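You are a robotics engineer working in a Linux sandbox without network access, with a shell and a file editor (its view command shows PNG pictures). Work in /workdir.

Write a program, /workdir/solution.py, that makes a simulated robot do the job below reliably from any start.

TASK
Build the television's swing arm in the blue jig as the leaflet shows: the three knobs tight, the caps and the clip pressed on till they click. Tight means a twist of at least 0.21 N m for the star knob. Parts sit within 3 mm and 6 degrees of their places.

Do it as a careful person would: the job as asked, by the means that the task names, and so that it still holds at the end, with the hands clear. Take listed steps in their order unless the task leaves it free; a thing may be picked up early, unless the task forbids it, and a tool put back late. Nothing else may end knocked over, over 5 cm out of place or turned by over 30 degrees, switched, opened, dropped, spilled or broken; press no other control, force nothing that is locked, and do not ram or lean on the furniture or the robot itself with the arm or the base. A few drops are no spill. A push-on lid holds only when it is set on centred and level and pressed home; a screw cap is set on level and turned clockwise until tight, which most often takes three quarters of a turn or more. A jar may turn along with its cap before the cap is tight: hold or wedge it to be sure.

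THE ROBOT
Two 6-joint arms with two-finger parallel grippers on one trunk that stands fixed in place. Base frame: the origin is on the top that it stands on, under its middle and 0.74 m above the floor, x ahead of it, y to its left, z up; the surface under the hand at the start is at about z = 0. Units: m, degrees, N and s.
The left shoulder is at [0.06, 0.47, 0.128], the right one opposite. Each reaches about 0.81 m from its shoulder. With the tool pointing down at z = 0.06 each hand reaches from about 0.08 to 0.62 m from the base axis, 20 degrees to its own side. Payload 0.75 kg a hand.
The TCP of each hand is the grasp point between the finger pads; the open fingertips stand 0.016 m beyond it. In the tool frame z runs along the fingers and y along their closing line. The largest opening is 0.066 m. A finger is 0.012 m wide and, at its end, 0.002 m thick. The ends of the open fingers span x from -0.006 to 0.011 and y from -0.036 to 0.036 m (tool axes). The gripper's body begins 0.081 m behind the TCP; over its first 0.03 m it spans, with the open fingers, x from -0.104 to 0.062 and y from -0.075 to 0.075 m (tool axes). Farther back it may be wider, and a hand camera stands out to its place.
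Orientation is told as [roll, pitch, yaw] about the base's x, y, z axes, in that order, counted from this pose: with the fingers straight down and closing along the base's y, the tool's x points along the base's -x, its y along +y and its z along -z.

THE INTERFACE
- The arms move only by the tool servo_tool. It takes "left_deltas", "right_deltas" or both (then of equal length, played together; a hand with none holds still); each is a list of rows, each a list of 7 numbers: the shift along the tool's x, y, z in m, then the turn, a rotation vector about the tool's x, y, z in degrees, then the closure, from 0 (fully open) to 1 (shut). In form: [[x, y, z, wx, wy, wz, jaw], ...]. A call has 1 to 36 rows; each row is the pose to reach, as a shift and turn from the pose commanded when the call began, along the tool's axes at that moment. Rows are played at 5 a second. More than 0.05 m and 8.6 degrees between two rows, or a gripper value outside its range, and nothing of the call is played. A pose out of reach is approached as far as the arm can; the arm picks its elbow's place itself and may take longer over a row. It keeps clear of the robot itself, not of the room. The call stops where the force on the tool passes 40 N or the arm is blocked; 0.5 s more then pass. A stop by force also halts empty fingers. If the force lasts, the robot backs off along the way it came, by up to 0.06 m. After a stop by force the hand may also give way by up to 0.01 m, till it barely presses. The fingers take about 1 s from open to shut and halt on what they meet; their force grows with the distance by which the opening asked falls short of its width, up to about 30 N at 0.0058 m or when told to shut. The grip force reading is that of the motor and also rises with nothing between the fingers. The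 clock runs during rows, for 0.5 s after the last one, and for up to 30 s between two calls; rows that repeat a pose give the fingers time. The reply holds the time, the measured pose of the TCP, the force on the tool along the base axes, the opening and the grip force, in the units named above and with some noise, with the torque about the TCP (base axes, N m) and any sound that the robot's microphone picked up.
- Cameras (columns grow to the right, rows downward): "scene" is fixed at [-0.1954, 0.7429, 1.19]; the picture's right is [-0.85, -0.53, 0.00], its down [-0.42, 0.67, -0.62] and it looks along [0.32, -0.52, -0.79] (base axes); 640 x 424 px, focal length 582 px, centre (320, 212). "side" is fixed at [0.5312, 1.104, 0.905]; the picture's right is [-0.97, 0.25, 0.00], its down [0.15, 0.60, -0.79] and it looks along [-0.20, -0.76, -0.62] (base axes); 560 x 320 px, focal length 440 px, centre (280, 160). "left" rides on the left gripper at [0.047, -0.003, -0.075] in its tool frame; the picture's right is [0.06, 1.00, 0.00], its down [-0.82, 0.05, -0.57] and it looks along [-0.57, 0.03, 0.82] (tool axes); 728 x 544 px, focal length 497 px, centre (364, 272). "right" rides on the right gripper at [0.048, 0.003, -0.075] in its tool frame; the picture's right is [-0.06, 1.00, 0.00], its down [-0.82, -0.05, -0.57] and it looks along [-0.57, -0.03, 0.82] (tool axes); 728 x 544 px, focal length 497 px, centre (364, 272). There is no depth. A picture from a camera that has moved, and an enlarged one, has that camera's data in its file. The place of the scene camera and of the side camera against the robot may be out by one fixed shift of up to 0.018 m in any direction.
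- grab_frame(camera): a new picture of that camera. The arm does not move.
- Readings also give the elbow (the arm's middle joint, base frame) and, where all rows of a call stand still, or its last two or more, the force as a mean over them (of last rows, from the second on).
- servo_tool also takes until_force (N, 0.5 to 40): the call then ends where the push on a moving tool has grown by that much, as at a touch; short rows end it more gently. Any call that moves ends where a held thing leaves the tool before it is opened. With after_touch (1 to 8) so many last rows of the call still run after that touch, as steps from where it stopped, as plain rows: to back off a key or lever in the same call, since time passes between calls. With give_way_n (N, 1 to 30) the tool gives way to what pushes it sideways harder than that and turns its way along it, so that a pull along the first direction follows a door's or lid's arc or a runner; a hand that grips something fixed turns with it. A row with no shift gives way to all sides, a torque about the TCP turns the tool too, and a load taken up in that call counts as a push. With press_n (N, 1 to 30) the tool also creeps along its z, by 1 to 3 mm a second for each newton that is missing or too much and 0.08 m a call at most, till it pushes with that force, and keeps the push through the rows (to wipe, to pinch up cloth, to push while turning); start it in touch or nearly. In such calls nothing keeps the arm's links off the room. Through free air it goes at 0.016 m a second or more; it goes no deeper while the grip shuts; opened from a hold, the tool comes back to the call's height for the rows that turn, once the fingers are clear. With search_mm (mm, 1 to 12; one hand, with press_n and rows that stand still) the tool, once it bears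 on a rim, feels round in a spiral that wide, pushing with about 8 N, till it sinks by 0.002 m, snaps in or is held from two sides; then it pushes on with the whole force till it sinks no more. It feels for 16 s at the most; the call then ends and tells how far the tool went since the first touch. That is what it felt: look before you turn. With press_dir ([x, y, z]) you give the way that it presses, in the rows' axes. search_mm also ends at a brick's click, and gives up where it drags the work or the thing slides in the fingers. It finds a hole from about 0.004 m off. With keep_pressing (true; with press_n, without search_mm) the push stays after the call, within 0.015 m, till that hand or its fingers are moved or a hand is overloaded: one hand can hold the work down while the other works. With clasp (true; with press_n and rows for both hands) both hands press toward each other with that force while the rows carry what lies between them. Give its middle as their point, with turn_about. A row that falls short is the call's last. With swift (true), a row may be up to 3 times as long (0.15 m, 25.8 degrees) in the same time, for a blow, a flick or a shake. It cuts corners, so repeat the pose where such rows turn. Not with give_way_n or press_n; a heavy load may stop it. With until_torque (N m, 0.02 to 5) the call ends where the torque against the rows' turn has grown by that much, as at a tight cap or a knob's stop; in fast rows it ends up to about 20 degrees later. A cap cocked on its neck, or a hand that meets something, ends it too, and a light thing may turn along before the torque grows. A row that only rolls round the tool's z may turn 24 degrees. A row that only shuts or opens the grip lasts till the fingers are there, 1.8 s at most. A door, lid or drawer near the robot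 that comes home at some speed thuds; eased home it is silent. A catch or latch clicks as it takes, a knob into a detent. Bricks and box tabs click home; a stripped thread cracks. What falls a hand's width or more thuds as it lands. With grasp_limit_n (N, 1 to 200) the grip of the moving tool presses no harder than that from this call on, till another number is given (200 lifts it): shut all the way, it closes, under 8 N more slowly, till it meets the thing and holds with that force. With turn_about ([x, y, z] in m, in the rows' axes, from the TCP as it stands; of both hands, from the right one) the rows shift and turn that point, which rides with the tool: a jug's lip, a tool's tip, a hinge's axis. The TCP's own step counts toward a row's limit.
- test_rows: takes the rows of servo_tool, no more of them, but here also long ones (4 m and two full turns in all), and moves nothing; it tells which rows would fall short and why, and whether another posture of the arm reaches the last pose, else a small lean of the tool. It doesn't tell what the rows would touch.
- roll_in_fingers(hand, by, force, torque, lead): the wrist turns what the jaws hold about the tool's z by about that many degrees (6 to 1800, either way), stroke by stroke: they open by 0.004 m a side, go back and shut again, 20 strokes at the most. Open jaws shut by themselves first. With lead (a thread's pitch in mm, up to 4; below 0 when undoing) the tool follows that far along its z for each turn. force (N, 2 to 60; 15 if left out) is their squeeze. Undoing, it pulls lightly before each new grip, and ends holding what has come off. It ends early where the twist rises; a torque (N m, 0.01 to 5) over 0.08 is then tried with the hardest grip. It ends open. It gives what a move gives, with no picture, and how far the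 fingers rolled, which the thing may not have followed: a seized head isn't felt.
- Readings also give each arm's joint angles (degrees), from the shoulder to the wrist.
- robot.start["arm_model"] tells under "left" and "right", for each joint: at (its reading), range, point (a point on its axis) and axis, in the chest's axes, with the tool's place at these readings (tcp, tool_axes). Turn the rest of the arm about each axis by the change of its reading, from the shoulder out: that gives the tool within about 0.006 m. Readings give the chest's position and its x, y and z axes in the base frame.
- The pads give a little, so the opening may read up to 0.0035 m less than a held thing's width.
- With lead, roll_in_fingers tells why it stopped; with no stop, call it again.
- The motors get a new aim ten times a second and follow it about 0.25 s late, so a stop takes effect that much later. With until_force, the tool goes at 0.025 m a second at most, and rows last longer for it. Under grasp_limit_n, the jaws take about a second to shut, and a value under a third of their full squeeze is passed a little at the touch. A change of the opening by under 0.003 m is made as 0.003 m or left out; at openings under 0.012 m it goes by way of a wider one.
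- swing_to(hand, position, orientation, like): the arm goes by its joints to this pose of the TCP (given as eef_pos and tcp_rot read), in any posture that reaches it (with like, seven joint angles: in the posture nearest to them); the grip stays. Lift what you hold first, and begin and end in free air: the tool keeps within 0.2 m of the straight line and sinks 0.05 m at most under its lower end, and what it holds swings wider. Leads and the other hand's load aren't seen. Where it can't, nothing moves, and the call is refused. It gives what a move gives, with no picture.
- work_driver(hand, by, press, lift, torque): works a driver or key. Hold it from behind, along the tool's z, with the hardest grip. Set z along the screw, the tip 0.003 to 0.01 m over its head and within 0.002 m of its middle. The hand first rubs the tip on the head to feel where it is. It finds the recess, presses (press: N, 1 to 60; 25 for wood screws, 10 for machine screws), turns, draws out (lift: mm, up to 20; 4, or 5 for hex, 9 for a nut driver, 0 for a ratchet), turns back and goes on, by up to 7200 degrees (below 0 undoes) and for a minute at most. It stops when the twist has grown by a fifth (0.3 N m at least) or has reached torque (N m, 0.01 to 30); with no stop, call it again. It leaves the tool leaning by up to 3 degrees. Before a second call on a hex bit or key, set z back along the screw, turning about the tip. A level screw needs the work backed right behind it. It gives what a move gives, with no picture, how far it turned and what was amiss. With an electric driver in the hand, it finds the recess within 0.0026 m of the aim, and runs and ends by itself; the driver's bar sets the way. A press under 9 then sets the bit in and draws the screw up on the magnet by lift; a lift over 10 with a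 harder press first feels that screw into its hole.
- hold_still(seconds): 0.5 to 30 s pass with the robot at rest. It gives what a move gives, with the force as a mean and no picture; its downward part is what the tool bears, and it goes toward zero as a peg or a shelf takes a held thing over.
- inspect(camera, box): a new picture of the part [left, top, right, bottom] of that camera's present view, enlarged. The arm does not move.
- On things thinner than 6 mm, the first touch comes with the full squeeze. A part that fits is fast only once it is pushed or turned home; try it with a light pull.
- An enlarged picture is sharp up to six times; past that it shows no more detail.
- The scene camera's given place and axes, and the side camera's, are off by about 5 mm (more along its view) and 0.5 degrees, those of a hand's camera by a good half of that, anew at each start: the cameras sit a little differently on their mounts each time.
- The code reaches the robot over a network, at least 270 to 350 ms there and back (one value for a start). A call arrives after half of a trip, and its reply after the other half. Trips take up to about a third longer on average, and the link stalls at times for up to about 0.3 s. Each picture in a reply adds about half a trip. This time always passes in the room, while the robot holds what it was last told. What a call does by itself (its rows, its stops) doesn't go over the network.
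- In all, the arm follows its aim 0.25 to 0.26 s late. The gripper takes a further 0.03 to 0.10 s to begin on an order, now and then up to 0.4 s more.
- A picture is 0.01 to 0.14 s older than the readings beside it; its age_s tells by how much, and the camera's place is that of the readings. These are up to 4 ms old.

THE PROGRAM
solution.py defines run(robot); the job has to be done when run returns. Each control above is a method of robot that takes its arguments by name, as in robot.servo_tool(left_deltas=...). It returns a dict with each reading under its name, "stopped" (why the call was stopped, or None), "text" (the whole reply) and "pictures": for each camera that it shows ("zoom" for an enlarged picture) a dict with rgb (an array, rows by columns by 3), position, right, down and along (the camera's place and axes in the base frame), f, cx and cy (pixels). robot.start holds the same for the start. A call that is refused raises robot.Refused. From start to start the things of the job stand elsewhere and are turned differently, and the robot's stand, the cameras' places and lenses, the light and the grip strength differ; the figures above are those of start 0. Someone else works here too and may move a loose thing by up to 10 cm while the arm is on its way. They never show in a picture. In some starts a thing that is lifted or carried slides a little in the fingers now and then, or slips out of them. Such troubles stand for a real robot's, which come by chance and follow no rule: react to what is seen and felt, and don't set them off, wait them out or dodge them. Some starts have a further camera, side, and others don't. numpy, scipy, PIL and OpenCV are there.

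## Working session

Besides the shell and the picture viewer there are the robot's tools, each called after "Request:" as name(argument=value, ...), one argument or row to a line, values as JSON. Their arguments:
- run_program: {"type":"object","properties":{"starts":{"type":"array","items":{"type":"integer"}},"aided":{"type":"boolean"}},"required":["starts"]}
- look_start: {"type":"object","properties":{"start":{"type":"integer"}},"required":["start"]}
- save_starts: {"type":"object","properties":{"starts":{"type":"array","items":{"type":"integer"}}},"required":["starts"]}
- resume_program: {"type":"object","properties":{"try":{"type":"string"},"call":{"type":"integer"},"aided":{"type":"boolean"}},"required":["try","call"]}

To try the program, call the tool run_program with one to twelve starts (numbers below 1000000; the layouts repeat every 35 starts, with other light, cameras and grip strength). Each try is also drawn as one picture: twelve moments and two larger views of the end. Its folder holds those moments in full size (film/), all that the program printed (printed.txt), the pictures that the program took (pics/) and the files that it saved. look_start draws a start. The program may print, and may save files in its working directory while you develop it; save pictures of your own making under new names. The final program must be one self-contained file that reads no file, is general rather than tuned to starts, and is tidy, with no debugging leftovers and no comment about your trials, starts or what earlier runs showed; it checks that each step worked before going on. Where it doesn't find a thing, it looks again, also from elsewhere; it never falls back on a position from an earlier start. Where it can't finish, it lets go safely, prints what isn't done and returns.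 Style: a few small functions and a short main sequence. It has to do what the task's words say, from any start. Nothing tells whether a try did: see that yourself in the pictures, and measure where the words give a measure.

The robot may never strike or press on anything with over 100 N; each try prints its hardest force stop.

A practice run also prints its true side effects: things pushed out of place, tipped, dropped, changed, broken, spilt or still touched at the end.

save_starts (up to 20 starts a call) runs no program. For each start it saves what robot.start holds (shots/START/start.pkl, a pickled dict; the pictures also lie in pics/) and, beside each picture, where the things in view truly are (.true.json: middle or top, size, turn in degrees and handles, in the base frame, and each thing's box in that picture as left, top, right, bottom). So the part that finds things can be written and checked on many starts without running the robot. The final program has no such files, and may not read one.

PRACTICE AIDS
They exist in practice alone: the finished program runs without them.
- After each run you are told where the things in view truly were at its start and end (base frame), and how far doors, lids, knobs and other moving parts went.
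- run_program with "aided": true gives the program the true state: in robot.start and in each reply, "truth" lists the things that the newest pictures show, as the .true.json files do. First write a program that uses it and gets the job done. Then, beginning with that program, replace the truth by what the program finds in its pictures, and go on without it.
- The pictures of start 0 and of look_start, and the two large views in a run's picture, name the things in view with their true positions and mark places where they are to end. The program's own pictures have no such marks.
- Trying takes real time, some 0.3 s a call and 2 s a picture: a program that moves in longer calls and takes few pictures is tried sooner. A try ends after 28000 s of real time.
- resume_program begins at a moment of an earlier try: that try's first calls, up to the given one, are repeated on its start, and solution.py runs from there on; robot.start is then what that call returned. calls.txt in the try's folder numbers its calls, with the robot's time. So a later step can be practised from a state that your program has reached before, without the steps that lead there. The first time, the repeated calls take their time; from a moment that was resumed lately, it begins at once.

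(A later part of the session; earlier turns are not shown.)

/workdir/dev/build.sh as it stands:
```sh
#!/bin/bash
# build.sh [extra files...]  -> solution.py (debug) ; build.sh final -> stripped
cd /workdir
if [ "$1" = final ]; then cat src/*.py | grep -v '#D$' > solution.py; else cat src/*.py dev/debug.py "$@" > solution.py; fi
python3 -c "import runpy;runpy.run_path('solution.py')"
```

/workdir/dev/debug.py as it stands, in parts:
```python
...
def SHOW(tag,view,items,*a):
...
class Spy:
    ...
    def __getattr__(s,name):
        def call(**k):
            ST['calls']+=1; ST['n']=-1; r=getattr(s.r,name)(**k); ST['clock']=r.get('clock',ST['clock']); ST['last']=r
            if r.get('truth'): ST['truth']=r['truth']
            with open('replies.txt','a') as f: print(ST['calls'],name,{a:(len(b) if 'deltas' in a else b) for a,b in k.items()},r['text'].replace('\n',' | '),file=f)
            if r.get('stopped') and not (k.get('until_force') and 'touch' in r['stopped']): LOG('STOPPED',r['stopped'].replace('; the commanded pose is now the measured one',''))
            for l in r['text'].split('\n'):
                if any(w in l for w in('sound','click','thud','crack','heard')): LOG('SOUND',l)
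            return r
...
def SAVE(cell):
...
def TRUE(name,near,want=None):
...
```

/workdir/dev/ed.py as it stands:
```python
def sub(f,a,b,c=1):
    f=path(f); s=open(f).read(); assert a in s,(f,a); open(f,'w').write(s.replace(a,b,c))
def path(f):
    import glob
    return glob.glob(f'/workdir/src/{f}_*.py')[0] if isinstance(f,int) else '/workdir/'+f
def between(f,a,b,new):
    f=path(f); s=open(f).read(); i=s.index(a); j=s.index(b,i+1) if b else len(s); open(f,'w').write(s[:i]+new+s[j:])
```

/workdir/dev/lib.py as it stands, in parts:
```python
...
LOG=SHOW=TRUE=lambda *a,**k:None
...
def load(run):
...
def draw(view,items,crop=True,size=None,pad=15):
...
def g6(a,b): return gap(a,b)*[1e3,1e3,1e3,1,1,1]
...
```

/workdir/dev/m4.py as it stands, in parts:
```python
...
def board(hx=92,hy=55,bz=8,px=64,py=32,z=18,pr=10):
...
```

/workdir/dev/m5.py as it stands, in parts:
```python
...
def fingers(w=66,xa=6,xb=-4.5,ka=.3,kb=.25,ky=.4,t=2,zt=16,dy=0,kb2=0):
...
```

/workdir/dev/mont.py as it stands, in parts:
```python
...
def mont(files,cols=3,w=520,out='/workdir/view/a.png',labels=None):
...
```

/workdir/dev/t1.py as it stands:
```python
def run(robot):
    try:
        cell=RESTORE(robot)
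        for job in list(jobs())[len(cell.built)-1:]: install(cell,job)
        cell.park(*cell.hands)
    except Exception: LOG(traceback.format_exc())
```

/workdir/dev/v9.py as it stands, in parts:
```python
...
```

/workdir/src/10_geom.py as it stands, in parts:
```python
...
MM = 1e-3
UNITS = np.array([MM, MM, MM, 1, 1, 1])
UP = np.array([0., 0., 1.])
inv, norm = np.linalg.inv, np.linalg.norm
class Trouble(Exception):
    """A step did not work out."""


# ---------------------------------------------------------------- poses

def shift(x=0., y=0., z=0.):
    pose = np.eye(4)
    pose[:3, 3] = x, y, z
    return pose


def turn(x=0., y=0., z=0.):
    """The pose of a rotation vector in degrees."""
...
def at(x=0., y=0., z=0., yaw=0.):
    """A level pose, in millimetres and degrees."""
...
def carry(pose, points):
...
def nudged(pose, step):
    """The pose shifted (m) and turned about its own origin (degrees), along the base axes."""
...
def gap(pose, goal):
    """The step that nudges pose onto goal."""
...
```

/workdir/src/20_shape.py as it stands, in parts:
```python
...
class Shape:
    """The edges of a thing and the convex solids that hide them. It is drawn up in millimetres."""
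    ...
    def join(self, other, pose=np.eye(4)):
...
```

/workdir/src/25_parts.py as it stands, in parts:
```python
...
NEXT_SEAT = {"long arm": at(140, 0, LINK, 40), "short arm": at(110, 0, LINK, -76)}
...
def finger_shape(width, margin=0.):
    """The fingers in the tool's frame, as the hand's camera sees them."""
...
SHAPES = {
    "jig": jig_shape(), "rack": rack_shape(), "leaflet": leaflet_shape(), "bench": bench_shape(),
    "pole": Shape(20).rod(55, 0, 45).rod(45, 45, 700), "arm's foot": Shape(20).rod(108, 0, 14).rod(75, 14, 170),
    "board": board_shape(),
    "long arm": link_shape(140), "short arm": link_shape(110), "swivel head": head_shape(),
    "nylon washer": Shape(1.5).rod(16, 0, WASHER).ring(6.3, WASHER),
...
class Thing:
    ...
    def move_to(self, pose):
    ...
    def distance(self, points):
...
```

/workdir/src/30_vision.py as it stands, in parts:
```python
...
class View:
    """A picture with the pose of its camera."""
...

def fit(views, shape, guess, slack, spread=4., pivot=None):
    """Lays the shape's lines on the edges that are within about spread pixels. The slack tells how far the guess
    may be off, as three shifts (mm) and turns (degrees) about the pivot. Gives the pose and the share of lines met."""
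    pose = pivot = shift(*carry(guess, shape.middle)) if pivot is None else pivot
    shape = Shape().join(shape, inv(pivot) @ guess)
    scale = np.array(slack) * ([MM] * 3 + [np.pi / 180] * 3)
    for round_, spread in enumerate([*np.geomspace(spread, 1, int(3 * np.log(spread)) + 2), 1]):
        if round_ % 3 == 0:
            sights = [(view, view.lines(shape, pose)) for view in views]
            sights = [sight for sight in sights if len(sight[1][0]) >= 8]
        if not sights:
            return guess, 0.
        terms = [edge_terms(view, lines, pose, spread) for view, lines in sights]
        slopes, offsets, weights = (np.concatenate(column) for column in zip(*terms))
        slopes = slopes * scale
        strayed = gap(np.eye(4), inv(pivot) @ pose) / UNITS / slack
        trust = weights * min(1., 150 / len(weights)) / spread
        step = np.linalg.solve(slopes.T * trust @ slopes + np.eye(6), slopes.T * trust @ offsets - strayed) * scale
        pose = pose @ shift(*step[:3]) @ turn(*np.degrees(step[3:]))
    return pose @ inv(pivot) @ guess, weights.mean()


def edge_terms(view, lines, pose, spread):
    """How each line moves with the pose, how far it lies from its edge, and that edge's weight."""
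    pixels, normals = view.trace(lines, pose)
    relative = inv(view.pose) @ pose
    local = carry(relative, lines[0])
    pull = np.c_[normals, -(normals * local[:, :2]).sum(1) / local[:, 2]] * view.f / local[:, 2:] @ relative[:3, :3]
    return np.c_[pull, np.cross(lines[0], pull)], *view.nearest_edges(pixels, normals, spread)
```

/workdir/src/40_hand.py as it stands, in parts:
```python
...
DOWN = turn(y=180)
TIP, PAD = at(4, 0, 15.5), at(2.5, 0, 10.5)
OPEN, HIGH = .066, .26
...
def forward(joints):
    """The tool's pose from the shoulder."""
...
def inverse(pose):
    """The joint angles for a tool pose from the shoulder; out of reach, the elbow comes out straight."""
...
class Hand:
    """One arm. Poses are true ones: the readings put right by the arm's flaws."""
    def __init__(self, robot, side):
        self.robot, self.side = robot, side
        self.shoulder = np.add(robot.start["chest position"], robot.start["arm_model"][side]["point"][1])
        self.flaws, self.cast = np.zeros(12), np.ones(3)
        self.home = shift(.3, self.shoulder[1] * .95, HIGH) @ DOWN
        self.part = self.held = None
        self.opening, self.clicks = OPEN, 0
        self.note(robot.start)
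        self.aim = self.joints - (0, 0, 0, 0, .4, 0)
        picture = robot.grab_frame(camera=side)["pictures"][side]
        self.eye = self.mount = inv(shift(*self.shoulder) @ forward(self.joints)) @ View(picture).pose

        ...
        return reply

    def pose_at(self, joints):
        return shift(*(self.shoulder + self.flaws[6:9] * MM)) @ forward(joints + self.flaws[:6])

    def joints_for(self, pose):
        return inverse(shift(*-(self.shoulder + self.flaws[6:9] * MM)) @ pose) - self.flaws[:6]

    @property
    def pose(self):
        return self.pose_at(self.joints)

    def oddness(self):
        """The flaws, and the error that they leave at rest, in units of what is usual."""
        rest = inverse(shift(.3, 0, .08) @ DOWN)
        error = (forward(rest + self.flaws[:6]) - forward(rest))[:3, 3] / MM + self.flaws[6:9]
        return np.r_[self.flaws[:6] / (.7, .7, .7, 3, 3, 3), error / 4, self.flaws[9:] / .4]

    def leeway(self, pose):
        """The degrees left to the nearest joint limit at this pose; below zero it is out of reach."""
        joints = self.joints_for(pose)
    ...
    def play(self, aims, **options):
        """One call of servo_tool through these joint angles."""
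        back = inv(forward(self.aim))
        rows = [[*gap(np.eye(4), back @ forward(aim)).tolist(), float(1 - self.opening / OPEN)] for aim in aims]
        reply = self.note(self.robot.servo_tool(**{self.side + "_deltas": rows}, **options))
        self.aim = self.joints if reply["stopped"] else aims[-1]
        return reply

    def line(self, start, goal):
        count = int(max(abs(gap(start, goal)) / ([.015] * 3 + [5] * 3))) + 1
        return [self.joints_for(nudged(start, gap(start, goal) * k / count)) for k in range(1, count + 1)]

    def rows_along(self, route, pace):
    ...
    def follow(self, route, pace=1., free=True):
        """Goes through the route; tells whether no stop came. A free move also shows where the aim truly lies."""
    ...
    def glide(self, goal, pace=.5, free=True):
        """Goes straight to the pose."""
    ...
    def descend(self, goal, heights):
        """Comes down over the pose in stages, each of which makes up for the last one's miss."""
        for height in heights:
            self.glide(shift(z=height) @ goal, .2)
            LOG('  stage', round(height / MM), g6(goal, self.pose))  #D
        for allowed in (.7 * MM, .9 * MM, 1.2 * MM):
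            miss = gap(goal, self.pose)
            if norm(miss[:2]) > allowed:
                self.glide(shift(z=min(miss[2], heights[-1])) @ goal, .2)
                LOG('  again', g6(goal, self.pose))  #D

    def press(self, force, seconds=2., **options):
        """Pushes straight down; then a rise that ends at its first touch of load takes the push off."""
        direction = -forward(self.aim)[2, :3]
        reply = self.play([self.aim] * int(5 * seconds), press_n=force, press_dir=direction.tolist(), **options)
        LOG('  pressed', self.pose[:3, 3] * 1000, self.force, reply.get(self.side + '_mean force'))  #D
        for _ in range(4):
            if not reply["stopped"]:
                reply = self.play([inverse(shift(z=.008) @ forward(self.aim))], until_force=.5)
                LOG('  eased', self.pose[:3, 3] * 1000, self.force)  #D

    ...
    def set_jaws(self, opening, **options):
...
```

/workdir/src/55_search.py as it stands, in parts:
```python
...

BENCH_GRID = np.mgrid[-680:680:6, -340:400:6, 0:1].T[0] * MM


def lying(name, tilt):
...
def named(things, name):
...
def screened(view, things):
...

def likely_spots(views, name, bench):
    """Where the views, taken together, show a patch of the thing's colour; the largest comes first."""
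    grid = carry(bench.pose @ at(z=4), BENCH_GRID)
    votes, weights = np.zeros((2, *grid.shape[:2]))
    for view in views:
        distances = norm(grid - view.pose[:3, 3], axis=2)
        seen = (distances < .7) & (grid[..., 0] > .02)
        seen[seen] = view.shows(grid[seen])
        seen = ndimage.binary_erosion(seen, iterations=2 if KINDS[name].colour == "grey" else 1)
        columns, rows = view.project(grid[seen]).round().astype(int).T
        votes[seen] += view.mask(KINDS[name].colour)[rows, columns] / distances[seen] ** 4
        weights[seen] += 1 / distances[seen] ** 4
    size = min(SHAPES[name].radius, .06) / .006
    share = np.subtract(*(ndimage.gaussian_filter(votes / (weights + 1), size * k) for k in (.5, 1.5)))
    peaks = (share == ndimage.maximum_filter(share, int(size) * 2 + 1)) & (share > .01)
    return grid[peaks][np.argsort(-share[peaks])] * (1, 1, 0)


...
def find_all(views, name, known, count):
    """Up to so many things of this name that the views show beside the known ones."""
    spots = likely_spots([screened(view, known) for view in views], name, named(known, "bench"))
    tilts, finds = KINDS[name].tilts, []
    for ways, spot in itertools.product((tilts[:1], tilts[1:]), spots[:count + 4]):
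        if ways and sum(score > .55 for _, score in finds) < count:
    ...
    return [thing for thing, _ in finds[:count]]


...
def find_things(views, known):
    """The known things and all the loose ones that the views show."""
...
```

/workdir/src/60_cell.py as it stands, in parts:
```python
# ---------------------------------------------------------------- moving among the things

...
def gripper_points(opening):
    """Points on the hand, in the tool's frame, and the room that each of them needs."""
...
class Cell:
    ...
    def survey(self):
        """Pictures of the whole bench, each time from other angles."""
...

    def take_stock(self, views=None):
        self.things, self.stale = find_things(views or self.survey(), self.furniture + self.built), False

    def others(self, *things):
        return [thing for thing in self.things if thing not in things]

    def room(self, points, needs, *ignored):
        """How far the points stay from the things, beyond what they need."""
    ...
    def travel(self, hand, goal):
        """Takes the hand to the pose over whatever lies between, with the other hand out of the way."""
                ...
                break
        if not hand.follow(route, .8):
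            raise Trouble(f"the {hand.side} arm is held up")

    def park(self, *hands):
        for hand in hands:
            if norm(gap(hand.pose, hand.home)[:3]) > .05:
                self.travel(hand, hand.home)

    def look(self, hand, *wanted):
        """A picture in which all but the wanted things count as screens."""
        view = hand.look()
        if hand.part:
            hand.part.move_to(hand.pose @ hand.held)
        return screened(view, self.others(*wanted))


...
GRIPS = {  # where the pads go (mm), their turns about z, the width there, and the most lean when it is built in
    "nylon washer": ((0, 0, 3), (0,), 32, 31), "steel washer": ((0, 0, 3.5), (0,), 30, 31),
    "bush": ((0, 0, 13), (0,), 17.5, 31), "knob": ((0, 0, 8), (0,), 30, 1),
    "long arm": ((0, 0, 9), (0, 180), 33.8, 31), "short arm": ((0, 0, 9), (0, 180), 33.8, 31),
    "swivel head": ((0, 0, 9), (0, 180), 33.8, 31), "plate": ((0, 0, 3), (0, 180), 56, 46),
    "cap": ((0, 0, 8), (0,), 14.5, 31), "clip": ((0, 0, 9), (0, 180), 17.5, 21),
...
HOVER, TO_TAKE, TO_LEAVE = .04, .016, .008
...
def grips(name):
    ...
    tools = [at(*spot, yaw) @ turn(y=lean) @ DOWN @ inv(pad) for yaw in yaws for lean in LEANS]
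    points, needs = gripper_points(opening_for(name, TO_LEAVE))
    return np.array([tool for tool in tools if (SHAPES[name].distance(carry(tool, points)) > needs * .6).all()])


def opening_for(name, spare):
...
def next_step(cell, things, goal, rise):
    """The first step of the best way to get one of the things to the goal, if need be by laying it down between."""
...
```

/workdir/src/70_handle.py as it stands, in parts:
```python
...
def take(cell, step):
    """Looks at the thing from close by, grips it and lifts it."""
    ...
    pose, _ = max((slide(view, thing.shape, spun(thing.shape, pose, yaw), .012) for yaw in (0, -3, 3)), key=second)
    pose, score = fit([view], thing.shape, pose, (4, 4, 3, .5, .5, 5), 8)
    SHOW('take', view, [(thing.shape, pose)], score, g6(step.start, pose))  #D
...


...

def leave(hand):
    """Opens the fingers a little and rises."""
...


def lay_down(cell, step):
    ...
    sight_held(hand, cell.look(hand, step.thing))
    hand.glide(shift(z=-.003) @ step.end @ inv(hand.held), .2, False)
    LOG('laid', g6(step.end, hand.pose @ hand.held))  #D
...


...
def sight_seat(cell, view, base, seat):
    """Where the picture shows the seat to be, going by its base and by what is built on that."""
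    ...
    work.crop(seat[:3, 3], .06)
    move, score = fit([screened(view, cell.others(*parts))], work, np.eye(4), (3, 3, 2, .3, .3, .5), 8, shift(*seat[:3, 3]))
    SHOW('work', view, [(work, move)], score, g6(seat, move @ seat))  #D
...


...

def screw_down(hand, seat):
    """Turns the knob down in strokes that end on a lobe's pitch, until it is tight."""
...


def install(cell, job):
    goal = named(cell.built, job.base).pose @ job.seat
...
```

```bash
cd /workdir; for s in 12 3 0 8; do echo == $s; grep -E "SAVED" runs/016_start$s/log.txt | tail -1; tail -22 runs/016_start$s/log.txt | cut -c1-200; done
```

```text
== 12
[76 171s] SAVED 1 built
[88 197s]   stage 28 [ 0.4 -0.1 28.1 -0.1  0.1 -0.2]
[89 201s]   pressed [289.399 -42.745  75.355] [1.7 4.2 6. ] [1.75, 3.92, 6.07]
[90 202s] STOPPED stopped in row 1 (right hand): the force on the tool changed by as much as was asked; the commanded pose now lies on the row's line, as far along as the tool got
[90 202s]   eased [288.898 -43.044  75.258] [-1.6 -1.8 -1.4]
[90 202s] down [-1.1 -0.9 14.6 -0.3  0.3 -0.3]
[91 222s]   pressed [289.11  -42.16   56.349] [ 5.2  5.2 10.9] [1.16, 1.1, 9.23]
[92 223s] STOPPED stopped in row 1 (right hand): the force on the tool changed by as much as was asked; the commanded pose now lies on the row's line, as far along as the tool got
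[92 223s]   eased [289.01  -42.16   56.449] [2.4 6.2 5.1]
[92 223s] down [-0.8  0.2 -4.2  0.2 -0.1 -0.5]
[93 223s] a_held 0.5614 [ 3.3  0.   0.8 -0.6 12.  -0.1]
[93 223s]   TRUE flanged bush [0.288, -0.045, 0.05] 101.0 tilt 0 [0.038, 0.061] 
[93 223s] DOWN [-2.4 -2.1 -5.3 -9.3  7.  -0.4]
[93 223s] Traceback (most recent call last):
  File "solution.py", line 1316, in run
    for job in list(jobs())[len(cell.built)-1:]: install(cell,job)
                                                 ~~~~~~~^^^^^^^^^^
  File "solution.py", line 1248, in install
    seat = set_on(cell, step, job)
  File "solution.py", line 1209, in set_on
    raise Trouble(f"the {job.name} does not go on")
<run_path>.Trouble: the bush does not go on

== 3
[95 214s] SAVED 2 built
[95 214s]   TRUE flanged bush [0.338, 0.005, 0.05] 105.0 tilt 0 [0.038, 0.061] ERR [-0.9 -2.4  1.6]
[95 214s] SAVED 2 built
[95 214s] step long arm left -0.07 final [ 0.202  0.094 -0.002] 0.3246 [0.339 0.007 0.04 ] 0.0 [-59.286  44.496  53.46    2.327  84.912  43.497]
[100 229s] a_take 0.8049 [ 0.   0.   0.9 -0.3 -0.1  0.1]
[101 232s]   stage 20 [-1.1  2.  17.6  0.4  0.2 -0.3]
[102 234s]   stage 1 [-0.2  0.4  2.2 -0.1 -0.2  0.2]
[103 235s] width 0.0335 [-0.   0.4  1.9 -0.2 -0.2  0.2]
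[106 241s] a_held 0.1616 [ 3.2 -0.6 -1.   0.7  3.3 -0.4]
[106 241s]   TRUE long arm [0.288, -0.054, 0.094] -106.0 tilt 38 [0.012, 0.175] 
[106 241s] Traceback (most recent call last):
  File "solution.py", line 1316, in run
    for job in list(jobs())[len(cell.built)-1:]: install(cell,job)
                                                 ~~~~~~~^^^^^^^^^^
  File "solution.py", line 1248, in install
    seat = set_on(cell, step, job)
  File "solution.py", line 1198, in set_on
    sight_held(hand, view)
    ~~~~~~~~~~^^^^^^^^^^^^
  File "solution.py", line 1139, in sight_held
    raise Trouble(f"the {hand.part.name} is not in the fingers as it should be")
<run_path>.Trouble: the long arm is not in the fingers as it should be

== 0
[93 210s] SAVED 1 built
[164 362s]   pressed [336.66  102.731  82.892] [ 1.7  7.5 10.8] [-0.9, 0.56, 7.87]
[165 363s] STOPPED stopped in row 1 (right hand): the force on the tool changed by as much as was asked; the commanded pose now lies on the row's line, as far along as the tool got
[165 363s]   eased [336.453 102.439  82.685] [2.9 4.5 2.3]
[165 363s] down [ 1.   2.1 23.   0.6 -0.2  0.5]
[166 371s] STOPPED stopped in row 10 (right hand): it sank and bears again, or is held from two sides
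[166 371s]   pressed [336.211 102.218  70.88 ] [-1.2 -2.9  0.5] [-0.23, 0.76, 8.67]
[166 371s] down [ 1.1  2.4 11.3  1.9 -0.9  0.3]
[167 376s] STOPPED stopped in row 10 (right hand): it sank and bears again, or is held from two sides
[167 376s]   pressed [336.535 103.088  62.316] [0.8 1.  0.9] [-1.5, -0.92, 8.17]
[168 376s] a_held 0.8038 [ 1.6 -0.  -2.4  0.1  2.2 -0.2]
[168 376s]   TRUE flanged bush [0.338, 0.105, 0.053] 74.0 tilt 0 [0.042, 0.065] 
[168 376s] DOWN [-0.2  1.4  4.2  0.5 -0.   0.3]
[168 376s] Traceback (most recent call last):
  File "solution.py", line 1316, in run
    for job in list(jobs())[len(cell.built)-1:]: install(cell,job)
                                                 ~~~~~~~^^^^^^^^^^
  File "solution.py", line 1248, in install
    seat = set_on(cell, step, job)
  File "solution.py", line 1209, in set_on
    raise Trouble(f"the {job.name} does not go on")
<run_path>.Trouble: the bush does not go on

== 8
[90 205s] SAVED 1 built
[94 222s] a_take 0.7746 [-0.9 -0.9  0.3  0.2 -0.3 -0. ]
[95 224s]   stage 20 [ 0.2  3.2 18.6  0.4 -0.2  0.4]
[96 226s]   stage 1 [-1.3 -0.6 -1.9 -0.6  0.4  0.3]
[97 228s]   again [ 0.4  0.1 -2.6 -0.1  0.2 -0.1]
[98 230s] width 0.0165 [ 0.2  0.8 -2.6  0.2  0.1 -0.3]
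[99 232s] STOPPED stopped in row 5 (right hand): the held thing left the tool
[101 236s] a_held 0.0784 [ -5.6  -0.3   1.7   0.1 -13.5  -0.1]
[101 236s]   TRUE flanged bush [0.432, -0.14, 0.012] 61.0 tilt 0 [0.0, 0.023] 
[101 236s] Traceback (most recent call last):
  File "solution.py", line 1316, in run
    for job in list(jobs())[len(cell.built)-1:]: install(cell,job)
                                                 ~~~~~~~^^^^^^^^^^
  File "solution.py", line 1247, in install
    lay_down(cell, step)
    ~~~~~~~~^^^^^^^^^^^^
  File "solution.py", line 1155, in lay_down
    sight_held(hand, cell.look(hand, step.thing))
    ~~~~~~~~~~^^^^^^^^^^^^^^^^^^^^^^^^^^^^^^^^^^^
  File "solution.py", line 1139, in sight_held
    raise Trouble(f"the {hand.part.name} is not in the fingers as it should be")
<run_path>.Trouble: the bush is not in the fingers as it should be
```

```bash
cd /workdir && cat > dev/lg.sh <<'E'
#!/bin/bash
# lg.sh RUN from to [grep -v pattern]
awk -v a=${2:-0} -v b=${3:-99999} '/^\[[0-9]+ /{n=substr($1,2)+0} n>=a && n<=b' /workdir/runs/$1/log.txt | grep -vE "changed by as much|^ +[~^]+$|^  File|^    |${4:-zzzz}" | sed -E 's/ +/ /g; s/\[ /[/g; s/^\[([0-9]+) [0-9]+s\]/\1/; s/stopped in row [0-9]+ \([a-z]+ hand\)://' | cut -c1-190
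E
chmod +x dev/lg.sh; dev/lg.sh 016_start0 55 170 "board|rack|clip|cap |knob|arm|head|plate"; dev/lg.sh 016_start12 55 93 "eased"
```

```text
56 a_take 0.9234 [-0.4 -0.2 -0.5 0.1 0. -3. ]
57 stage 20 [-3. -0.7 18.8 -0.2 0.6 0.4]
58 stage 1 [0.9 0.9 -1. -0. 0.1 -0.1]
59 again [-0.2 -1.5 -2.8 -0.3 0.1 -0.2]
60 again [-0.2 -0.1 -2.5 0.2 0.1 -0. ]
61 width 0.0308 [-0.3 0. -2.5 0.2 0.1 -0. ]
64 a_held 0.5767 [0.5 0. 0.3 0.1 0.3 -0. ]
64 TRUE nylon washer [0.182, 0.002, 0.045] 85.0 tilt 1 [0.043, 0.047] 
65 laid [1.6 -0.4 3.8 -0. -0.3 0.2]
67 step nylon washer left -0.63 final [0.18 0. 0. ] 0.0 [0.337 0.103 0.033] 0.0 [-52.273 27.039 86.628 -0.542 67.675 32.369]
72 a_take 0.8251 [2.6 2.1 0.5 -0.3 -0.1 0. ]
73 stage 20 [-0.9 1.2 15.6 0.2 0.3 -0.1]
74 stage 1 [0.5 1. 0.6 0.3 -0.2 0. ]
75 again [-0.4 0.8 -0.3 0.2 0.1 0.2]
76 again [-0.5 0.7 -0.4 0.1 0.2 0.1]
77 width 0.0298 [-0.9 -0.6 -0.5 -0.3 0.2 0.1]
80 a_held 0.4098 [-0.3 -0. 0.6 -0. -5. 0.1]
80 TRUE nylon washer [0.306, 0.099, 0.104] 81.0 tilt 0 [0.102, 0.107] 
80 b_work 0.5602 [-0.7 1.1 0.2 -0.4 -0.1 0.3]
81 stage 60 [0.7 -0.8 71.1 -1.5 -0.7 0. ]
82 stage 46 [1.9 2.2 46.2 0.1 0.1 -0.1]
83 stage 32 [1.2 -0.1 31.2 0.1 0.1 -0.2]
84 again [-0.4 0.9 28.4 0.4 -0.1 0.1]
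85 again [-0.6 0.1 27.9 0.2 0.1 0.3]
86 pressed [337.785 98.617 76.405] [5.1 -4.9 7.6] [4.48, -4.45, 7.12]
87 eased [337.684 98.616 76.405] [-1.6 1.6 0.8]
87 down [0.5 -2.2 27.3 -0.7 -0.2 0.3]
88 STOPPED  it sank and bears again, or is held from two sides
88 pressed [337.867 100.378 70.898] [0.5 -1.6 2.5] [-2.25, 2.81, 8.88]
88 down [0.5 -0.5 21.8 -0.8 0.2 0.2]
89 STOPPED  it sank and bears again, or is held from two sides
89 pressed [337.634 100.761 51.714] [3.4 -5.6 4.6] [0.47, 1.48, 8.22]
90 a_held 0.4766 [0.6 0.1 0.2 -0.3 4.2 -0. ]
90 TRUE nylon washer [0.338, 0.105, 0.039] 74.0 tilt 13 [0.033, 0.046] 
90 DOWN [0.4 0.5 2.4 2.8 -0. 0.3]
93 a_work 0.6131 [-0.5 1.6 0.9 -0.5 -0.1 0.3]
93 TRUE nylon washer [0.338, 0.105, 0.036] 75.0 tilt 0 [0.034, 0.038] ERR [0.6 1.6 1. ]
93 SAVED 1 built
93 step bush right -1.14 final [0.458 -0.18 -0.001] 29.8813 [0.337 0.103 0.037] 30.0 [66.115 43.638 59.697 -8.931 48.673 11.27 ]
96 a_take 0.0105 [-12.7 -2.4 0.2 -0. 0. 0. ]
96 Traceback (most recent call last):
<run_path>.Trouble: the bush is not where it was

147 washers [0.85 0.87 0.83 0.78 0.19 0.86]
147 washers [0.53 0.27 0.42 0.67 0.4 0.68]
147 bush [(array([0.439, -0.413, 0.01 ]), 0.82), (array([0.344, -0.492, 0.011]), 0.8), (array([0.489, -0.217, 0.011]), 0.6)]
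147 step bush right -1.15 final [0.489 -0.217 -0.001] 29.7526 [0.337 0.103 0.037] 30.0 [66.115 43.638 59.697 -8.931 48.673 11.27 ]
149 a_take 0.8908 [-1.3 0.6 -0.2 -0.2 -0.4 -0. ]
150 stage 20 [0.4 0.1 19.8 0.4 0.2 0.2]
151 stage 1 [0.7 -1.1 0.5 -0.1 -0.2 0.3]
152 again [-1.9 -1.8 -0.5 -0.2 0.3 -0.7]
153 again [-1.8 -0.7 -0.8 -0.5 0.4 0.2]
154 again [1.8 1. -0.7 -0. -0.5 0.2]
155 width 0.0165 [1.4 1.2 -1.1 0.1 -0.3 0.1]
158 a_held 0.8734 [0.2 0.1 0.5 -0.1 -0.1 0.2]
158 TRUE flanged bush [0.369, 0.088, 0.114] 78.0 tilt 0 [0.102, 0.126] 
158 b_work 0.7142 [-1. -1.6 -0.1 -0.3 -0.3 0.7]
159 stage 56 [0.4 0.3 60.7 0.3 -0.5 0. ]
160 stage 42 [-0.6 0.9 42. -0.1 0. -0. ]
161 stage 28 [-1.1 0.1 28.2 -0.1 0.2 -0.2]
162 again [-1.3 0.5 26.1 0. -0. 0.2]
163 again [0.7 -0.4 26.1 -0.1 0. 0.3]
164 pressed [336.66 102.731 82.892] [1.7 7.5 10.8] [-0.9, 0.56, 7.87]
165 eased [336.453 102.439 82.685] [2.9 4.5 2.3]
165 down [1. 2.1 23. 0.6 -0.2 0.5]
166 STOPPED  it sank and bears again, or is held from two sides
166 pressed [336.211 102.218 70.88 ] [-1.2 -2.9 0.5] [-0.23, 0.76, 8.67]
166 down [1.1 2.4 11.3 1.9 -0.9 0.3]
167 STOPPED  it sank and bears again, or is held from two sides
167 pressed [336.535 103.088 62.316] [0.8 1. 0.9] [-1.5, -0.92, 8.17]
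168 a_held 0.8038 [1.6 -0. -2.4 0.1 2.2 -0.2]
168 TRUE flanged bush [0.338, 0.105, 0.053] 74.0 tilt 0 [0.042, 0.065] 
168 DOWN [-0.2 1.4 4.2 0.5 -0. 0.3]
168 Traceback (most recent call last):
<run_path>.Trouble: the bush does not go on

56 a_take 0.9009 [-1.7 0.6 0.1 -0.1 -0.2 -2.8]
57 stage 20 [-1.5 1.2 20. -0. 0.1 -0.3]
58 stage 1 [1.2 0.5 0.4 -0.1 -0.2 -0.2]
59 again [0.1 -0. -0.3 -0.1 -0.1 0.4]
60 width 0.031 [-1.4 0.4 -0.3 0.2 0.2 0.3]
64 a_held 0.8126 [1.2 0. -0.5 -0.3 0.3 -0. ]
64 TRUE nylon washer [0.256, -0.05, 0.101] -128.0 tilt 1 [0.098, 0.103] 
64 b_work 0.7139 [-0.4 -1.7 -0. -0.3 -0.1 0.1]
65 stage 60 [-1.2 -2.2 55.4 -0.4 0.7 0.3]
66 stage 46 [1.7 0.1 48.7 0.2 -0.1 -0.2]
67 stage 32 [0.3 0.7 32.5 0.2 -0.1 -0.2]
68 again [-0.5 -0.3 30.4 -0.4 -0.2 0. ]
69 pressed [286.818 -43.873 59.545] [2.9 4. 5.9] [2.27, 3.89, 5.35]
70 down [-0.8 -0.9 13.9 -0.5 -0.2 0.2]
71 pressed [287.809 -43.558 48.737] [-0.9 15.9 9.7] [0.05, 0.04, 9.55]
72 down [0.2 -0.5 3. 1.2 0.5 1.5]
73 a_held 0.8027 [0. 0. 0.1 -0.2 1. 0. ]
73 TRUE nylon washer [0.289, -0.045, 0.039] -127.0 tilt 1 [0.036, 0.041] 
73 DOWN [0.5 -0.3 3. 0.3 0.6 1.5]
76 a_work 0.6284 [-0.1 -1.5 -0.4 0.1 -0.5 0.2]
76 TRUE nylon washer [0.289, -0.045, 0.036] -126.0 tilt 0 [0.034, 0.038] ERR [0.6 -1.3 1. ]
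76 SAVED 1 built
76 step bush right -0.0 final [0.479 -0.44 0.002] 0.0602 [0.288 -0.044 0.037] 0.0 [61.914 30.125 78.871 -0.227 70.598 3.478]
79 a_take 0.7519 [-1.3 -0.4 -0.4 0.1 -0.5 3. ]
80 stage 20 [-1.6 -0.8 16.4 0.1 0.1 -0.1]
81 stage 1 [-0.2 0.3 1.1 0.1 0.4 0.1]
82 width 0.0162 [0.2 0.3 0.7 0.1 0.2 0.1]
85 a_held 0.7554 [0.3 0.1 0. -0.1 -0.5 -0. ]
85 TRUE flanged bush [0.316, -0.062, 0.115] 105.0 tilt 1 [0.103, 0.126] 
85 b_work 0.6547 [-0.2 -1.1 -0.6 0.1 -0.4 0.3]
86 stage 56 [-1.7 0.7 52. -0.4 0.1 0.4]
87 stage 42 [-0.1 -0.6 42.1 -0.1 0.1 -0.1]
88 stage 28 [0.4 -0.1 28.1 -0.1 0.1 -0.2]
89 pressed [289.399 -42.745 75.355] [1.7 4.2 6. ] [1.75, 3.92, 6.07]
90 down [-1.1 -0.9 14.6 -0.3 0.3 -0.3]
91 pressed [289.11 -42.16 56.349] [5.2 5.2 10.9] [1.16, 1.1, 9.23]
92 down [-0.8 0.2 -4.2 0.2 -0.1 -0.5]
93 a_held 0.5614 [3.3 0. 0.8 -0.6 12. -0.1]
93 TRUE flanged bush [0.288, -0.045, 0.05] 101.0 tilt 0 [0.038, 0.061] 
93 DOWN [-2.4 -2.1 -5.3 -9.3 7. -0.4]
93 Traceback (most recent call last):
<run_path>.Trouble: the bush does not go on
```

```bash
cd /workdir && python3 dev/mont.py 3 520 runs/016_start0/dbg/{064a,080a,080b,158b}*.jpg runs/016_start12/dbg/{064b,093a}*.jpg; ls runs/016_start0/pics | head -50 | tail -8
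```

```text
047_right.json
047_right.png
049_right.json
049_right.png
052_right.json
052_right.png
054_right.json
054_right.png
```

View /workdir/view/a.png

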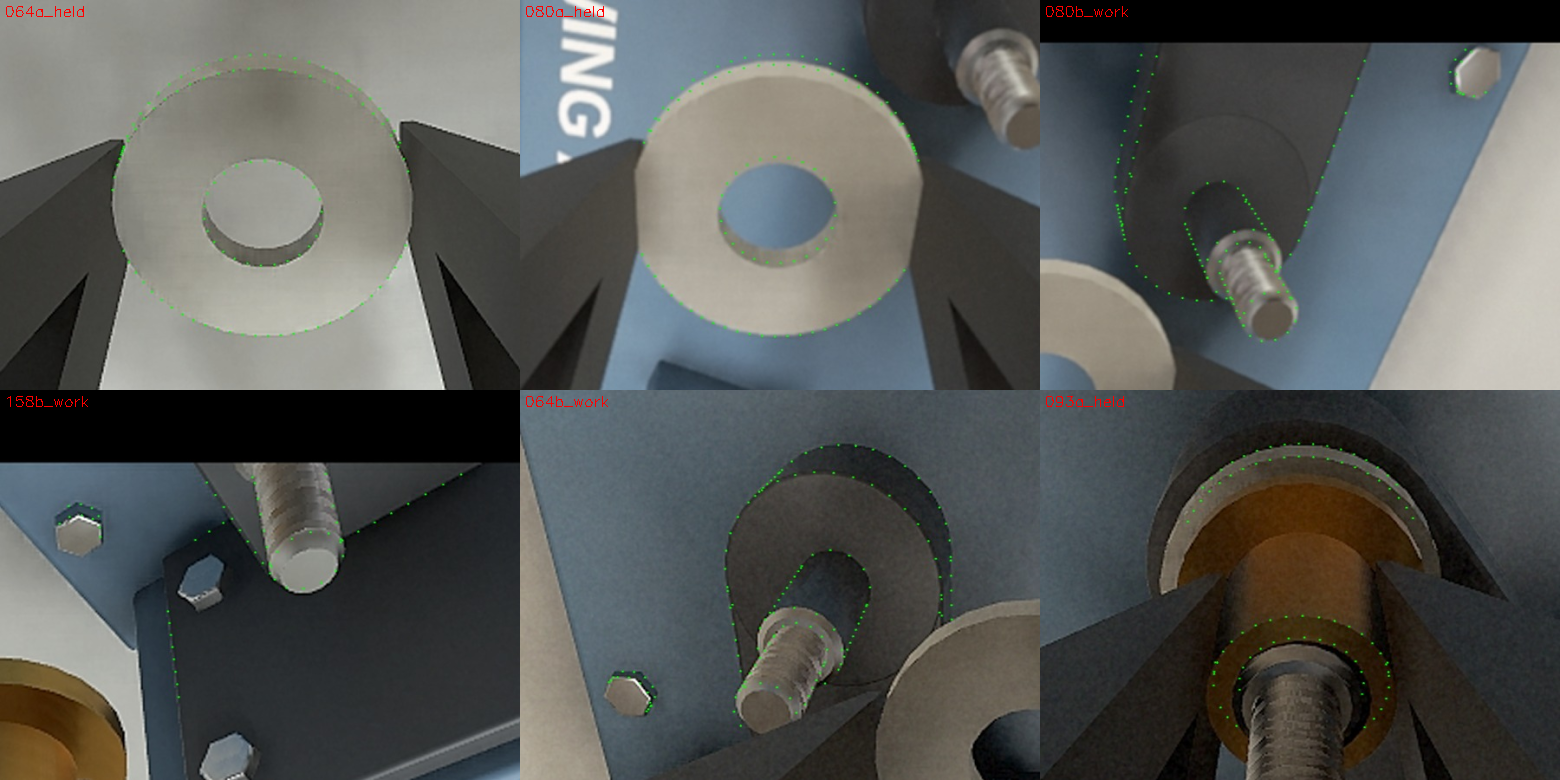

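```bash
cd /workdir
cd dev && python3 - <<'E'
from ed import *
sub(10,'''    """A step did not work out."""
''','''    """A step did not work out."""


class Lost(Trouble):
    """A thing is not where it was believed to be."""

    def __init__(self, thing):
        super().__init__(f"the {thing.name} has got lost")
        self.thing = thing
''')
sub(30,"spread=4., pivot=None):","spread=4., pivot=None, jolt=0.):")
sub(30,'''    pose = pivot = shift(*carry(guess, shape.middle)) if pivot is None else pivot
    shape = Shape().join(shape, inv(pivot) @ guess)
''','''    pivot = shift(*carry(guess, shape.middle)) if pivot is None else pivot
    shape, pose = Shape().join(shape, inv(pivot) @ guess), pivot @ nudged(np.eye(4), jolt * UNITS * slack)
''')
sub(30,'''def edge_terms(''','''def best_fit(views, shape, guess, slack, pivot=None):
    """The best of many fits that begin all over the slack, and then near the best of those."""
    pivot = shift(*carry(guess, shape.middle)) if pivot is None else pivot
    jolts = np.r_[np.zeros((1, 6)), np.random.default_rng(0).normal(size=(15, 6))]
    best = max((fit(views, shape, guess, slack, 9, pivot, jolt) for jolt in jolts), key=second)
    near = gap(np.eye(4), inv(pivot) @ best[0] @ inv(guess) @ pivot) / UNITS / slack
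    return max(best, *(fit(views, shape, guess, slack, 4, pivot, near - .3 * jolt) for jolt in jolts[:10]), key=second)


def edge_terms(''')
sub(40,'''        self.aim = self.joints if reply["stopped"] else aims[-1]
''','''        self.aim = self.joints if reply["stopped"] else aims[-1]
        if self.part:
            self.part.move_to(self.pose @ self.held)
            if "left the tool" in reply["text"] or self.width < self.gripped - .006:
                thing, self.part = self.part, None
                raise Lost(thing)
''')
sub(40,"self.part = self.held = None","self.part = self.held = self.gripped = None")
between(40,"        for allowed in (.7","    def press(",'''        for allowed in (.8 * MM, 1.3 * MM):
            miss = gap(goal, self.pose)
            if norm(miss[:2]) > allowed:
                self.glide(shift(*.3 * miss[:2], min(miss[2], heights[-1])) @ goal, .2)
                LOG('  again', g6(goal, self.pose))  #D

    def lower(self, depth, force):
        """Goes straight down by the depth, or until it bears with about that force."""
        aims = [inverse(shift(z=-down) @ forward(self.aim)) for down in np.linspace(0, depth, int(abs(depth) / .004) + 2)]
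        self.play(aims[1:], until_force=force)

''')
sub(60,'''    "long arm": ((0, 0, 9), (0, 180), 33.8, 31), "short arm": ((0, 0, 9), (0, 180), 33.8, 31),
    "swivel head": ((0, 0, 9), (0, 180), 33.8, 31),''','''    "long arm": ((76, 0, 9), (0, 180), 23.5, 31), "short arm": ((60, 0, 9), (0, 180), 23.5, 31),
    "swivel head": ((0, 0, 9), (0, 180), 33.8, 31),''')
sub(60,"((0, 0, 3), (0,), 32, 31)","((0, 0, 4.2), (0,), 32, 31)")
sub(60,"((0, 0, 3.5), (0,), 30, 31)","((0, 0, 4.2), (0,), 30, 31)")
sub(60,'''    points, needs = gripper_points(opening_for(name, TO_LEAVE))
    return np.array([tool for tool in tools if (SHAPES[name].distance(carry(tool, points)) > needs * .6).all()])''','''    points, needs = gripper_points(OPEN)
    return np.array([tool for tool in tools if (SHAPES[name].distance(carry(tool, points)) > needs * .6).all()])''')
between(60,"    def take_stock(","    def others(",'''    def views_of(self, spot):
        """Pictures of a spot on the bench from up to three sides."""
        hand = min(self.hands, key=lambda hand: norm(spot - hand.shoulder))
        points, needs = gripper_points(OPEN)
        goals = [shift(*spot[:2], .21) @ turn(z=yaw) @ shift(-back) @ DOWN for yaw in range(0, 360, 15) for back in (.13, .24)]
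        goals = [goal for goal in goals if hand.leeway(goal) > 2 and norm(goal[:2, 3] - hand.shoulder[:2]) > .2
                 and self.room(carry(goal, points), needs) > .02 and abs(hand.joints_for(goal)[5]) < 130]
        goals.sort(key=lambda goal: hand.joints_for(goal)[5])
        views, hand.opening = [], OPEN
        for third in filter(len, np.array_split(goals, 3)):
            self.travel(hand, min(third, key=lambda goal: round(norm(goal[:3, 3] - spot), 2)))
            views.append(hand.look())
        return views

    def take_stock(self, views):
        self.things = find_things(views, self.furniture + self.built)

    def find_again(self, thing):
        """Looks for a lost thing where it was last, and then all over. Washers may have gone with their board."""
        self.things = self.others(thing)
        views = self.views_of(thing.middle)
        found = find_all(views, thing.name, self.things, 1)
        if found and "washer" not in thing.name:
            self.things += found
        else:
            self.take_stock(views + self.survey())

''')
sub(60,'''        if not hand.follow(route, .8):
            raise Trouble(f"the {hand.side} arm is held up")
''','''        if room < 0 and goal is not hand.home and hand.away:
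            self.park(hand)
            self.travel(hand, goal)
        elif not hand.follow(route, .8):
            raise Trouble(f"the {hand.side} arm is held up")
''')
sub(60,"            if norm(gap(hand.pose, hand.home)[:3]) > .05:\n","            if hand.away:\n")
sub(40,'''    def oddness(''','''    @property
    def away(self):
        return norm(gap(self.pose, self.home)[:3]) > .05

    def oddness(''')
sub(60,'''        view = hand.look()
        if hand.part:
            hand.part.move_to(hand.pose @ hand.held)
        return screened(view, self.others(*wanted))''','''        return screened(hand.look(), self.others(*wanted))''')
sub(55,'''def likely_spots(views, name, bench):
    """Where the views, taken together, show a patch of the thing's colour; the largest comes first."""
    grid = carry(bench.pose @ at(z=4), BENCH_GRID)
''','''def likely_spots(views, name, known):
    """Where the views, taken together, show a patch of the thing's colour; the largest comes first."""
    grid = carry(named(known, "bench").pose @ at(z=4), BENCH_GRID)
    for thing in known:
        if thing.name in FLOORS:
            grid[thing.distance(grid) < 0, 2] += FLOORS[thing.name]
''')
sub(55,"[np.argsort(-share[peaks])] * (1, 1, 0)","[np.argsort(-share[peaks])] - .004 * UP")
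sub(55,'name, named(known, "bench"))','name, known)')
sub(55,"0:1].T[0] * MM\n",'0:1].T[0] * MM\nFLOORS = {"jig": .0113, "board": .0076, "rack": .0058}\n')
sub(55,"spots[:count + 4]","spots[:count + 6]")

between(70,"    pose, score = fit([view], thing.shape, pose, (4, 4, 3","def leave(",'''    pose, score = best_fit([view], thing.shape, pose, (2, 2, 2, .5, .5, 4))
    SHOW('take', view, [(thing.shape, pose)], score, g6(step.start, pose))  #D
    if score < .4:
        raise Lost(thing)
    thing.move_to(pose)
    tool = pose @ step.grip
    tool = shift(z=max(0, -carry(tool, gripper_points(0)[0])[:, 2].min())) @ tool
    hand.opening = opening_for(thing.name, TO_TAKE)
    hand.descend(tool, (.02, .0005))
    hand.gripped = hand.set_jaws(0)
    LOG('width', hand.width, g6(tool, hand.pose))  #D
    if not -.005 < hand.width - opening_for(thing.name, 0) < .004:
        hand.set_jaws(hand.width + TO_TAKE)
        raise Lost(thing)
    hand.part, hand.held = thing, inv(hand.pose) @ pose
    hand.held = shift(y=-carry(hand.held, np.array(GRIPS[thing.name][0]) * MM)[1]) @ hand.held
    hand.glide(shift(z=HOVER) @ tool)


def sight_held(hand, view):
    """Measures how the part sits in the fingers, in which it may have slid."""
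    for give in (1, 2.5, 5):
        slack = np.array([2 * give, .4, 2 * give, 1, 5 * give, 2])
        pose, score = best_fit([view], hand.part.shape, hand.pose @ hand.held, slack, hand.pose @ PAD)
        SHOW('held', view, [(hand.part.shape, pose)], score, g6(hand.held, inv(hand.pose) @ pose))  #D
        if score > .45:
            break
    TRUE(hand.part.name, pose[:3, 3])  #D
    if score < .3:
        raise Trouble(f"the {hand.part.name} is not in the fingers as it should be")
    hand.held = inv(hand.pose) @ pose
    hand.part.move_to(pose)


''')
between(70,"    hand.glide(shift(z=-.003)","# ------",'''    hand.descend(step.end @ inv(hand.held), (.01,))
    hand.lower(.018, 7)
    LOG('laid', g6(step.end, hand.pose @ hand.held))  #D
    leave(hand)
    step.thing.move_to(step.end)


def let_go(cell, hand):
    """Sets down what the hand holds, as it hangs, on the nearest free spot."""
    thing, (points, needs) = hand.part, gripper_points(OPEN)
    drop = carry(thing.pose, thing.shape.points)[:, 2].min() - .02
    moves = [shift(*(spot - thing.middle)[:2], -drop) for spot in np.mgrid[.12:.5:.03, -.5:.51:.03, 0:1].reshape(3, -1).T]
    cloud = np.r_[carry(hand.pose, points), carry(thing.pose, thing.shape.points) - .02 * UP]
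    move = max(moves, key=lambda move: min(hand.leeway(move @ hand.pose), 3) + 100 * cell.room(carry(move, cloud), 0, thing) - norm(move[:2, 3]))
    cell.travel(hand, move @ hand.pose)
    hand.lower(.05, 10)
    leave(hand)
    raise Lost(thing)


''')
between(70,"    move, score = fit([screened","def screw_down",'''    move, score = best_fit([screened(view, cell.others(*parts))], work, np.eye(4), (2, 2, 1.5, .3, .3, .5), shift(*seat[:3, 3]))
    SHOW('work', view, [(work, move)], score, g6(seat, move @ seat))  #D
    return move @ seat


def line_up(cell, step, job):
    """Brings the part over its post by a look from beside it. Gives the seat's pose as seen."""
    hand, tool = step.hand, step.end @ inv(step.hand.held)
    asides = [tool @ shift(0, y, (job.rise + .018) / tool[2, 2]) for y in (-.033, .033)]
    cell.travel(hand, max(asides, key=hand.leeway))
    view = cell.look(hand, step.thing)
    sight_held(hand, view)
    seat = sight_seat(cell, view, named(cell.built, job.base), step.end)
    hand.descend(seat @ inv(hand.held), (job.rise + .014, (job.rise + job.edge) / 2 + .008, job.edge + .003))
    return seat


def set_on(cell, step, job):
    """Lets the part down onto its seat, feeling for the way where it catches."""
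    hand, thing = step.hand, step.thing
    for _ in range(3):
        seat = line_up(cell, step, job)
        for search in (2, 3, 0):
            hand.lower(gap(seat, thing.pose)[2] + .003, 10)
            LOG('down', g6(seat, thing.pose), hand.force)  #D
            if gap(seat, thing.pose)[2] < job.proud + .004 or not search:
                break
            hand.press(22 if thing.name in NEXT_SEAT else 8, search_mm=search)
        sight_held(hand, cell.look(hand, thing))
        LOG('DOWN', job.name, search, g6(seat, thing.pose))  #D
        if norm(gap(seat, thing.pose)[:2]) < .004 and gap(seat, thing.pose)[2] < job.proud + .006:
            return seat
    raise Trouble(f"the {job.name} does not go on")


''')
between(70,"def install(",None,'''def build_in(cell, step, job):
    seat = set_on(cell, step, job)
    if job.name == "knob":
        screw_down(step.hand, seat)
    elif job.proud:
        step.hand.press(28, 3)
        LOG('clicks', step.hand.clicks, g6(seat, step.hand.pose @ step.hand.held))  #D
        sight_held(step.hand, cell.look(step.hand, step.thing))  #D
    leave(step.hand)
    step.thing.move_to(step.end)
    cell.built.append(step.thing)
    cell.look(step.hand); TRUE(job.name, step.thing.middle, step.thing.middle); SAVE(cell)  #D


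def advance(cell, job):
    """Makes one move toward the job: frees a hand, looks for the part, lays it down for a new grip or builds it in."""
    for hand in cell.hands:
        if hand.part:
            let_go(cell, hand)
    things = [thing for thing in cell.others(*cell.built) if thing.name == job.name]
    if not things:
        cell.take_stock(cell.survey())
        raise Trouble(f"no {job.name} is in sight")
    step = next_step(cell, things, named(cell.built, job.base).pose @ job.seat, job.rise + .018)
    take(cell, step)
    if step.final:
        build_in(cell, step, job)
    else:
        lay_down(cell, step)


def install(cell, job):
    count, troubles, lost = len(cell.built), 0, []
    for _ in range(20):
        try:
            while lost:
                cell.find_again(lost.pop())
            advance(cell, job)
        except Trouble as trouble:
            LOG('TROUBLE', trouble)  #D
            lost += [trouble.thing] if isinstance(trouble, Lost) else []
            troubles += 1
            if troubles > 4:
                raise
        if len(cell.built) > count:
            return
    raise Trouble(f"the {job.name} does not get to its place")


''')
sub('dev/debug.py',"if r.get('stopped') and not (k.get('until_force') and 'touch' in r['stopped'])","if r.get('stopped') and 'changed by as much' not in r['stopped']")
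E
cat > f1.py <<'E'
from lib import *
def dview(f):
    d=pickle.load(open(glob.glob(f'/workdir/runs/{f}*.pkl')[0],'rb'))
    v=View(dict(rgb=cv2.imdecode(d['png'],1),f=d['f'],cx=0,cy=0,position=(0,0,0),right=(1,0,0),down=(0,1,0),along=(0,0,1))); v.centre=d['centre']; v.pose=d['pose']
    v.screens=[Thing(n,p,finger_shape(d['width'],.8) if n=='fingers' else None) for n,p in d['screens']]; v.hand=Hand.__new__(Hand); v.hand.cast=d['cast']; return v,d
if __name__=='__main__':
  ims=[]
  for f in sys.argv[1:]:
    v,d=dview(f); n,P=d['items'][0]; t=time.time()
    Q,s=best_fit([v],SHAPES[n],P,np.array([2,.4,2,1,5,2]),d['tool']@PAD); print(f,s,g6(P,Q),time.time()-t); ims.append(draw(v,[(SHAPES[n],Q)],True,500))
  mont(ims)
E
python3 f1.py 016_start0/dbg/080a 016_start0/dbg/064a 016_start12/dbg/093a; timeout 200 python3 v9.py 011_start0 011_start8 | cut -c1-300; cd ..; dev/build.sh dev/t1.py
```

```text
016_start0/dbg/080a 0.7523281033093816 [-0.0202  0.1963  0.9795  5.7605  0.9173 -0.13  ] 0.19579601287841797
016_start0/dbg/064a 0.5864299954300085 [ 0.0193  0.0174 -0.0393  0.0731  0.0234  0.004 ] 0.18687105178833008
016_start12/dbg/093a 0.5932493126539846 [-0.1     0.0492 -0.1513 -0.1476  0.4544 -0.2422] 0.18897199630737305
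011_start0 time 12.8 [('leaflet', array([145., 210.,   3.,  -0.,  -0.,  82.]))]
  BAD [] plate [0.348, 0.418, 0.013] -131.0 90 [(array([0.347, 0.419, 0.011]), 90, np.float64(-1.0))]
011_start8 time 16.6 [('leaflet', array([132., 218.,   1.,   1.,  -1.,  91.]))]
  BAD [] plate [0.586, 0.481, 0.015] -178.0 61 [(array([0.587, 0.483, 0.012]), 119, np.float64(0.88))]
```

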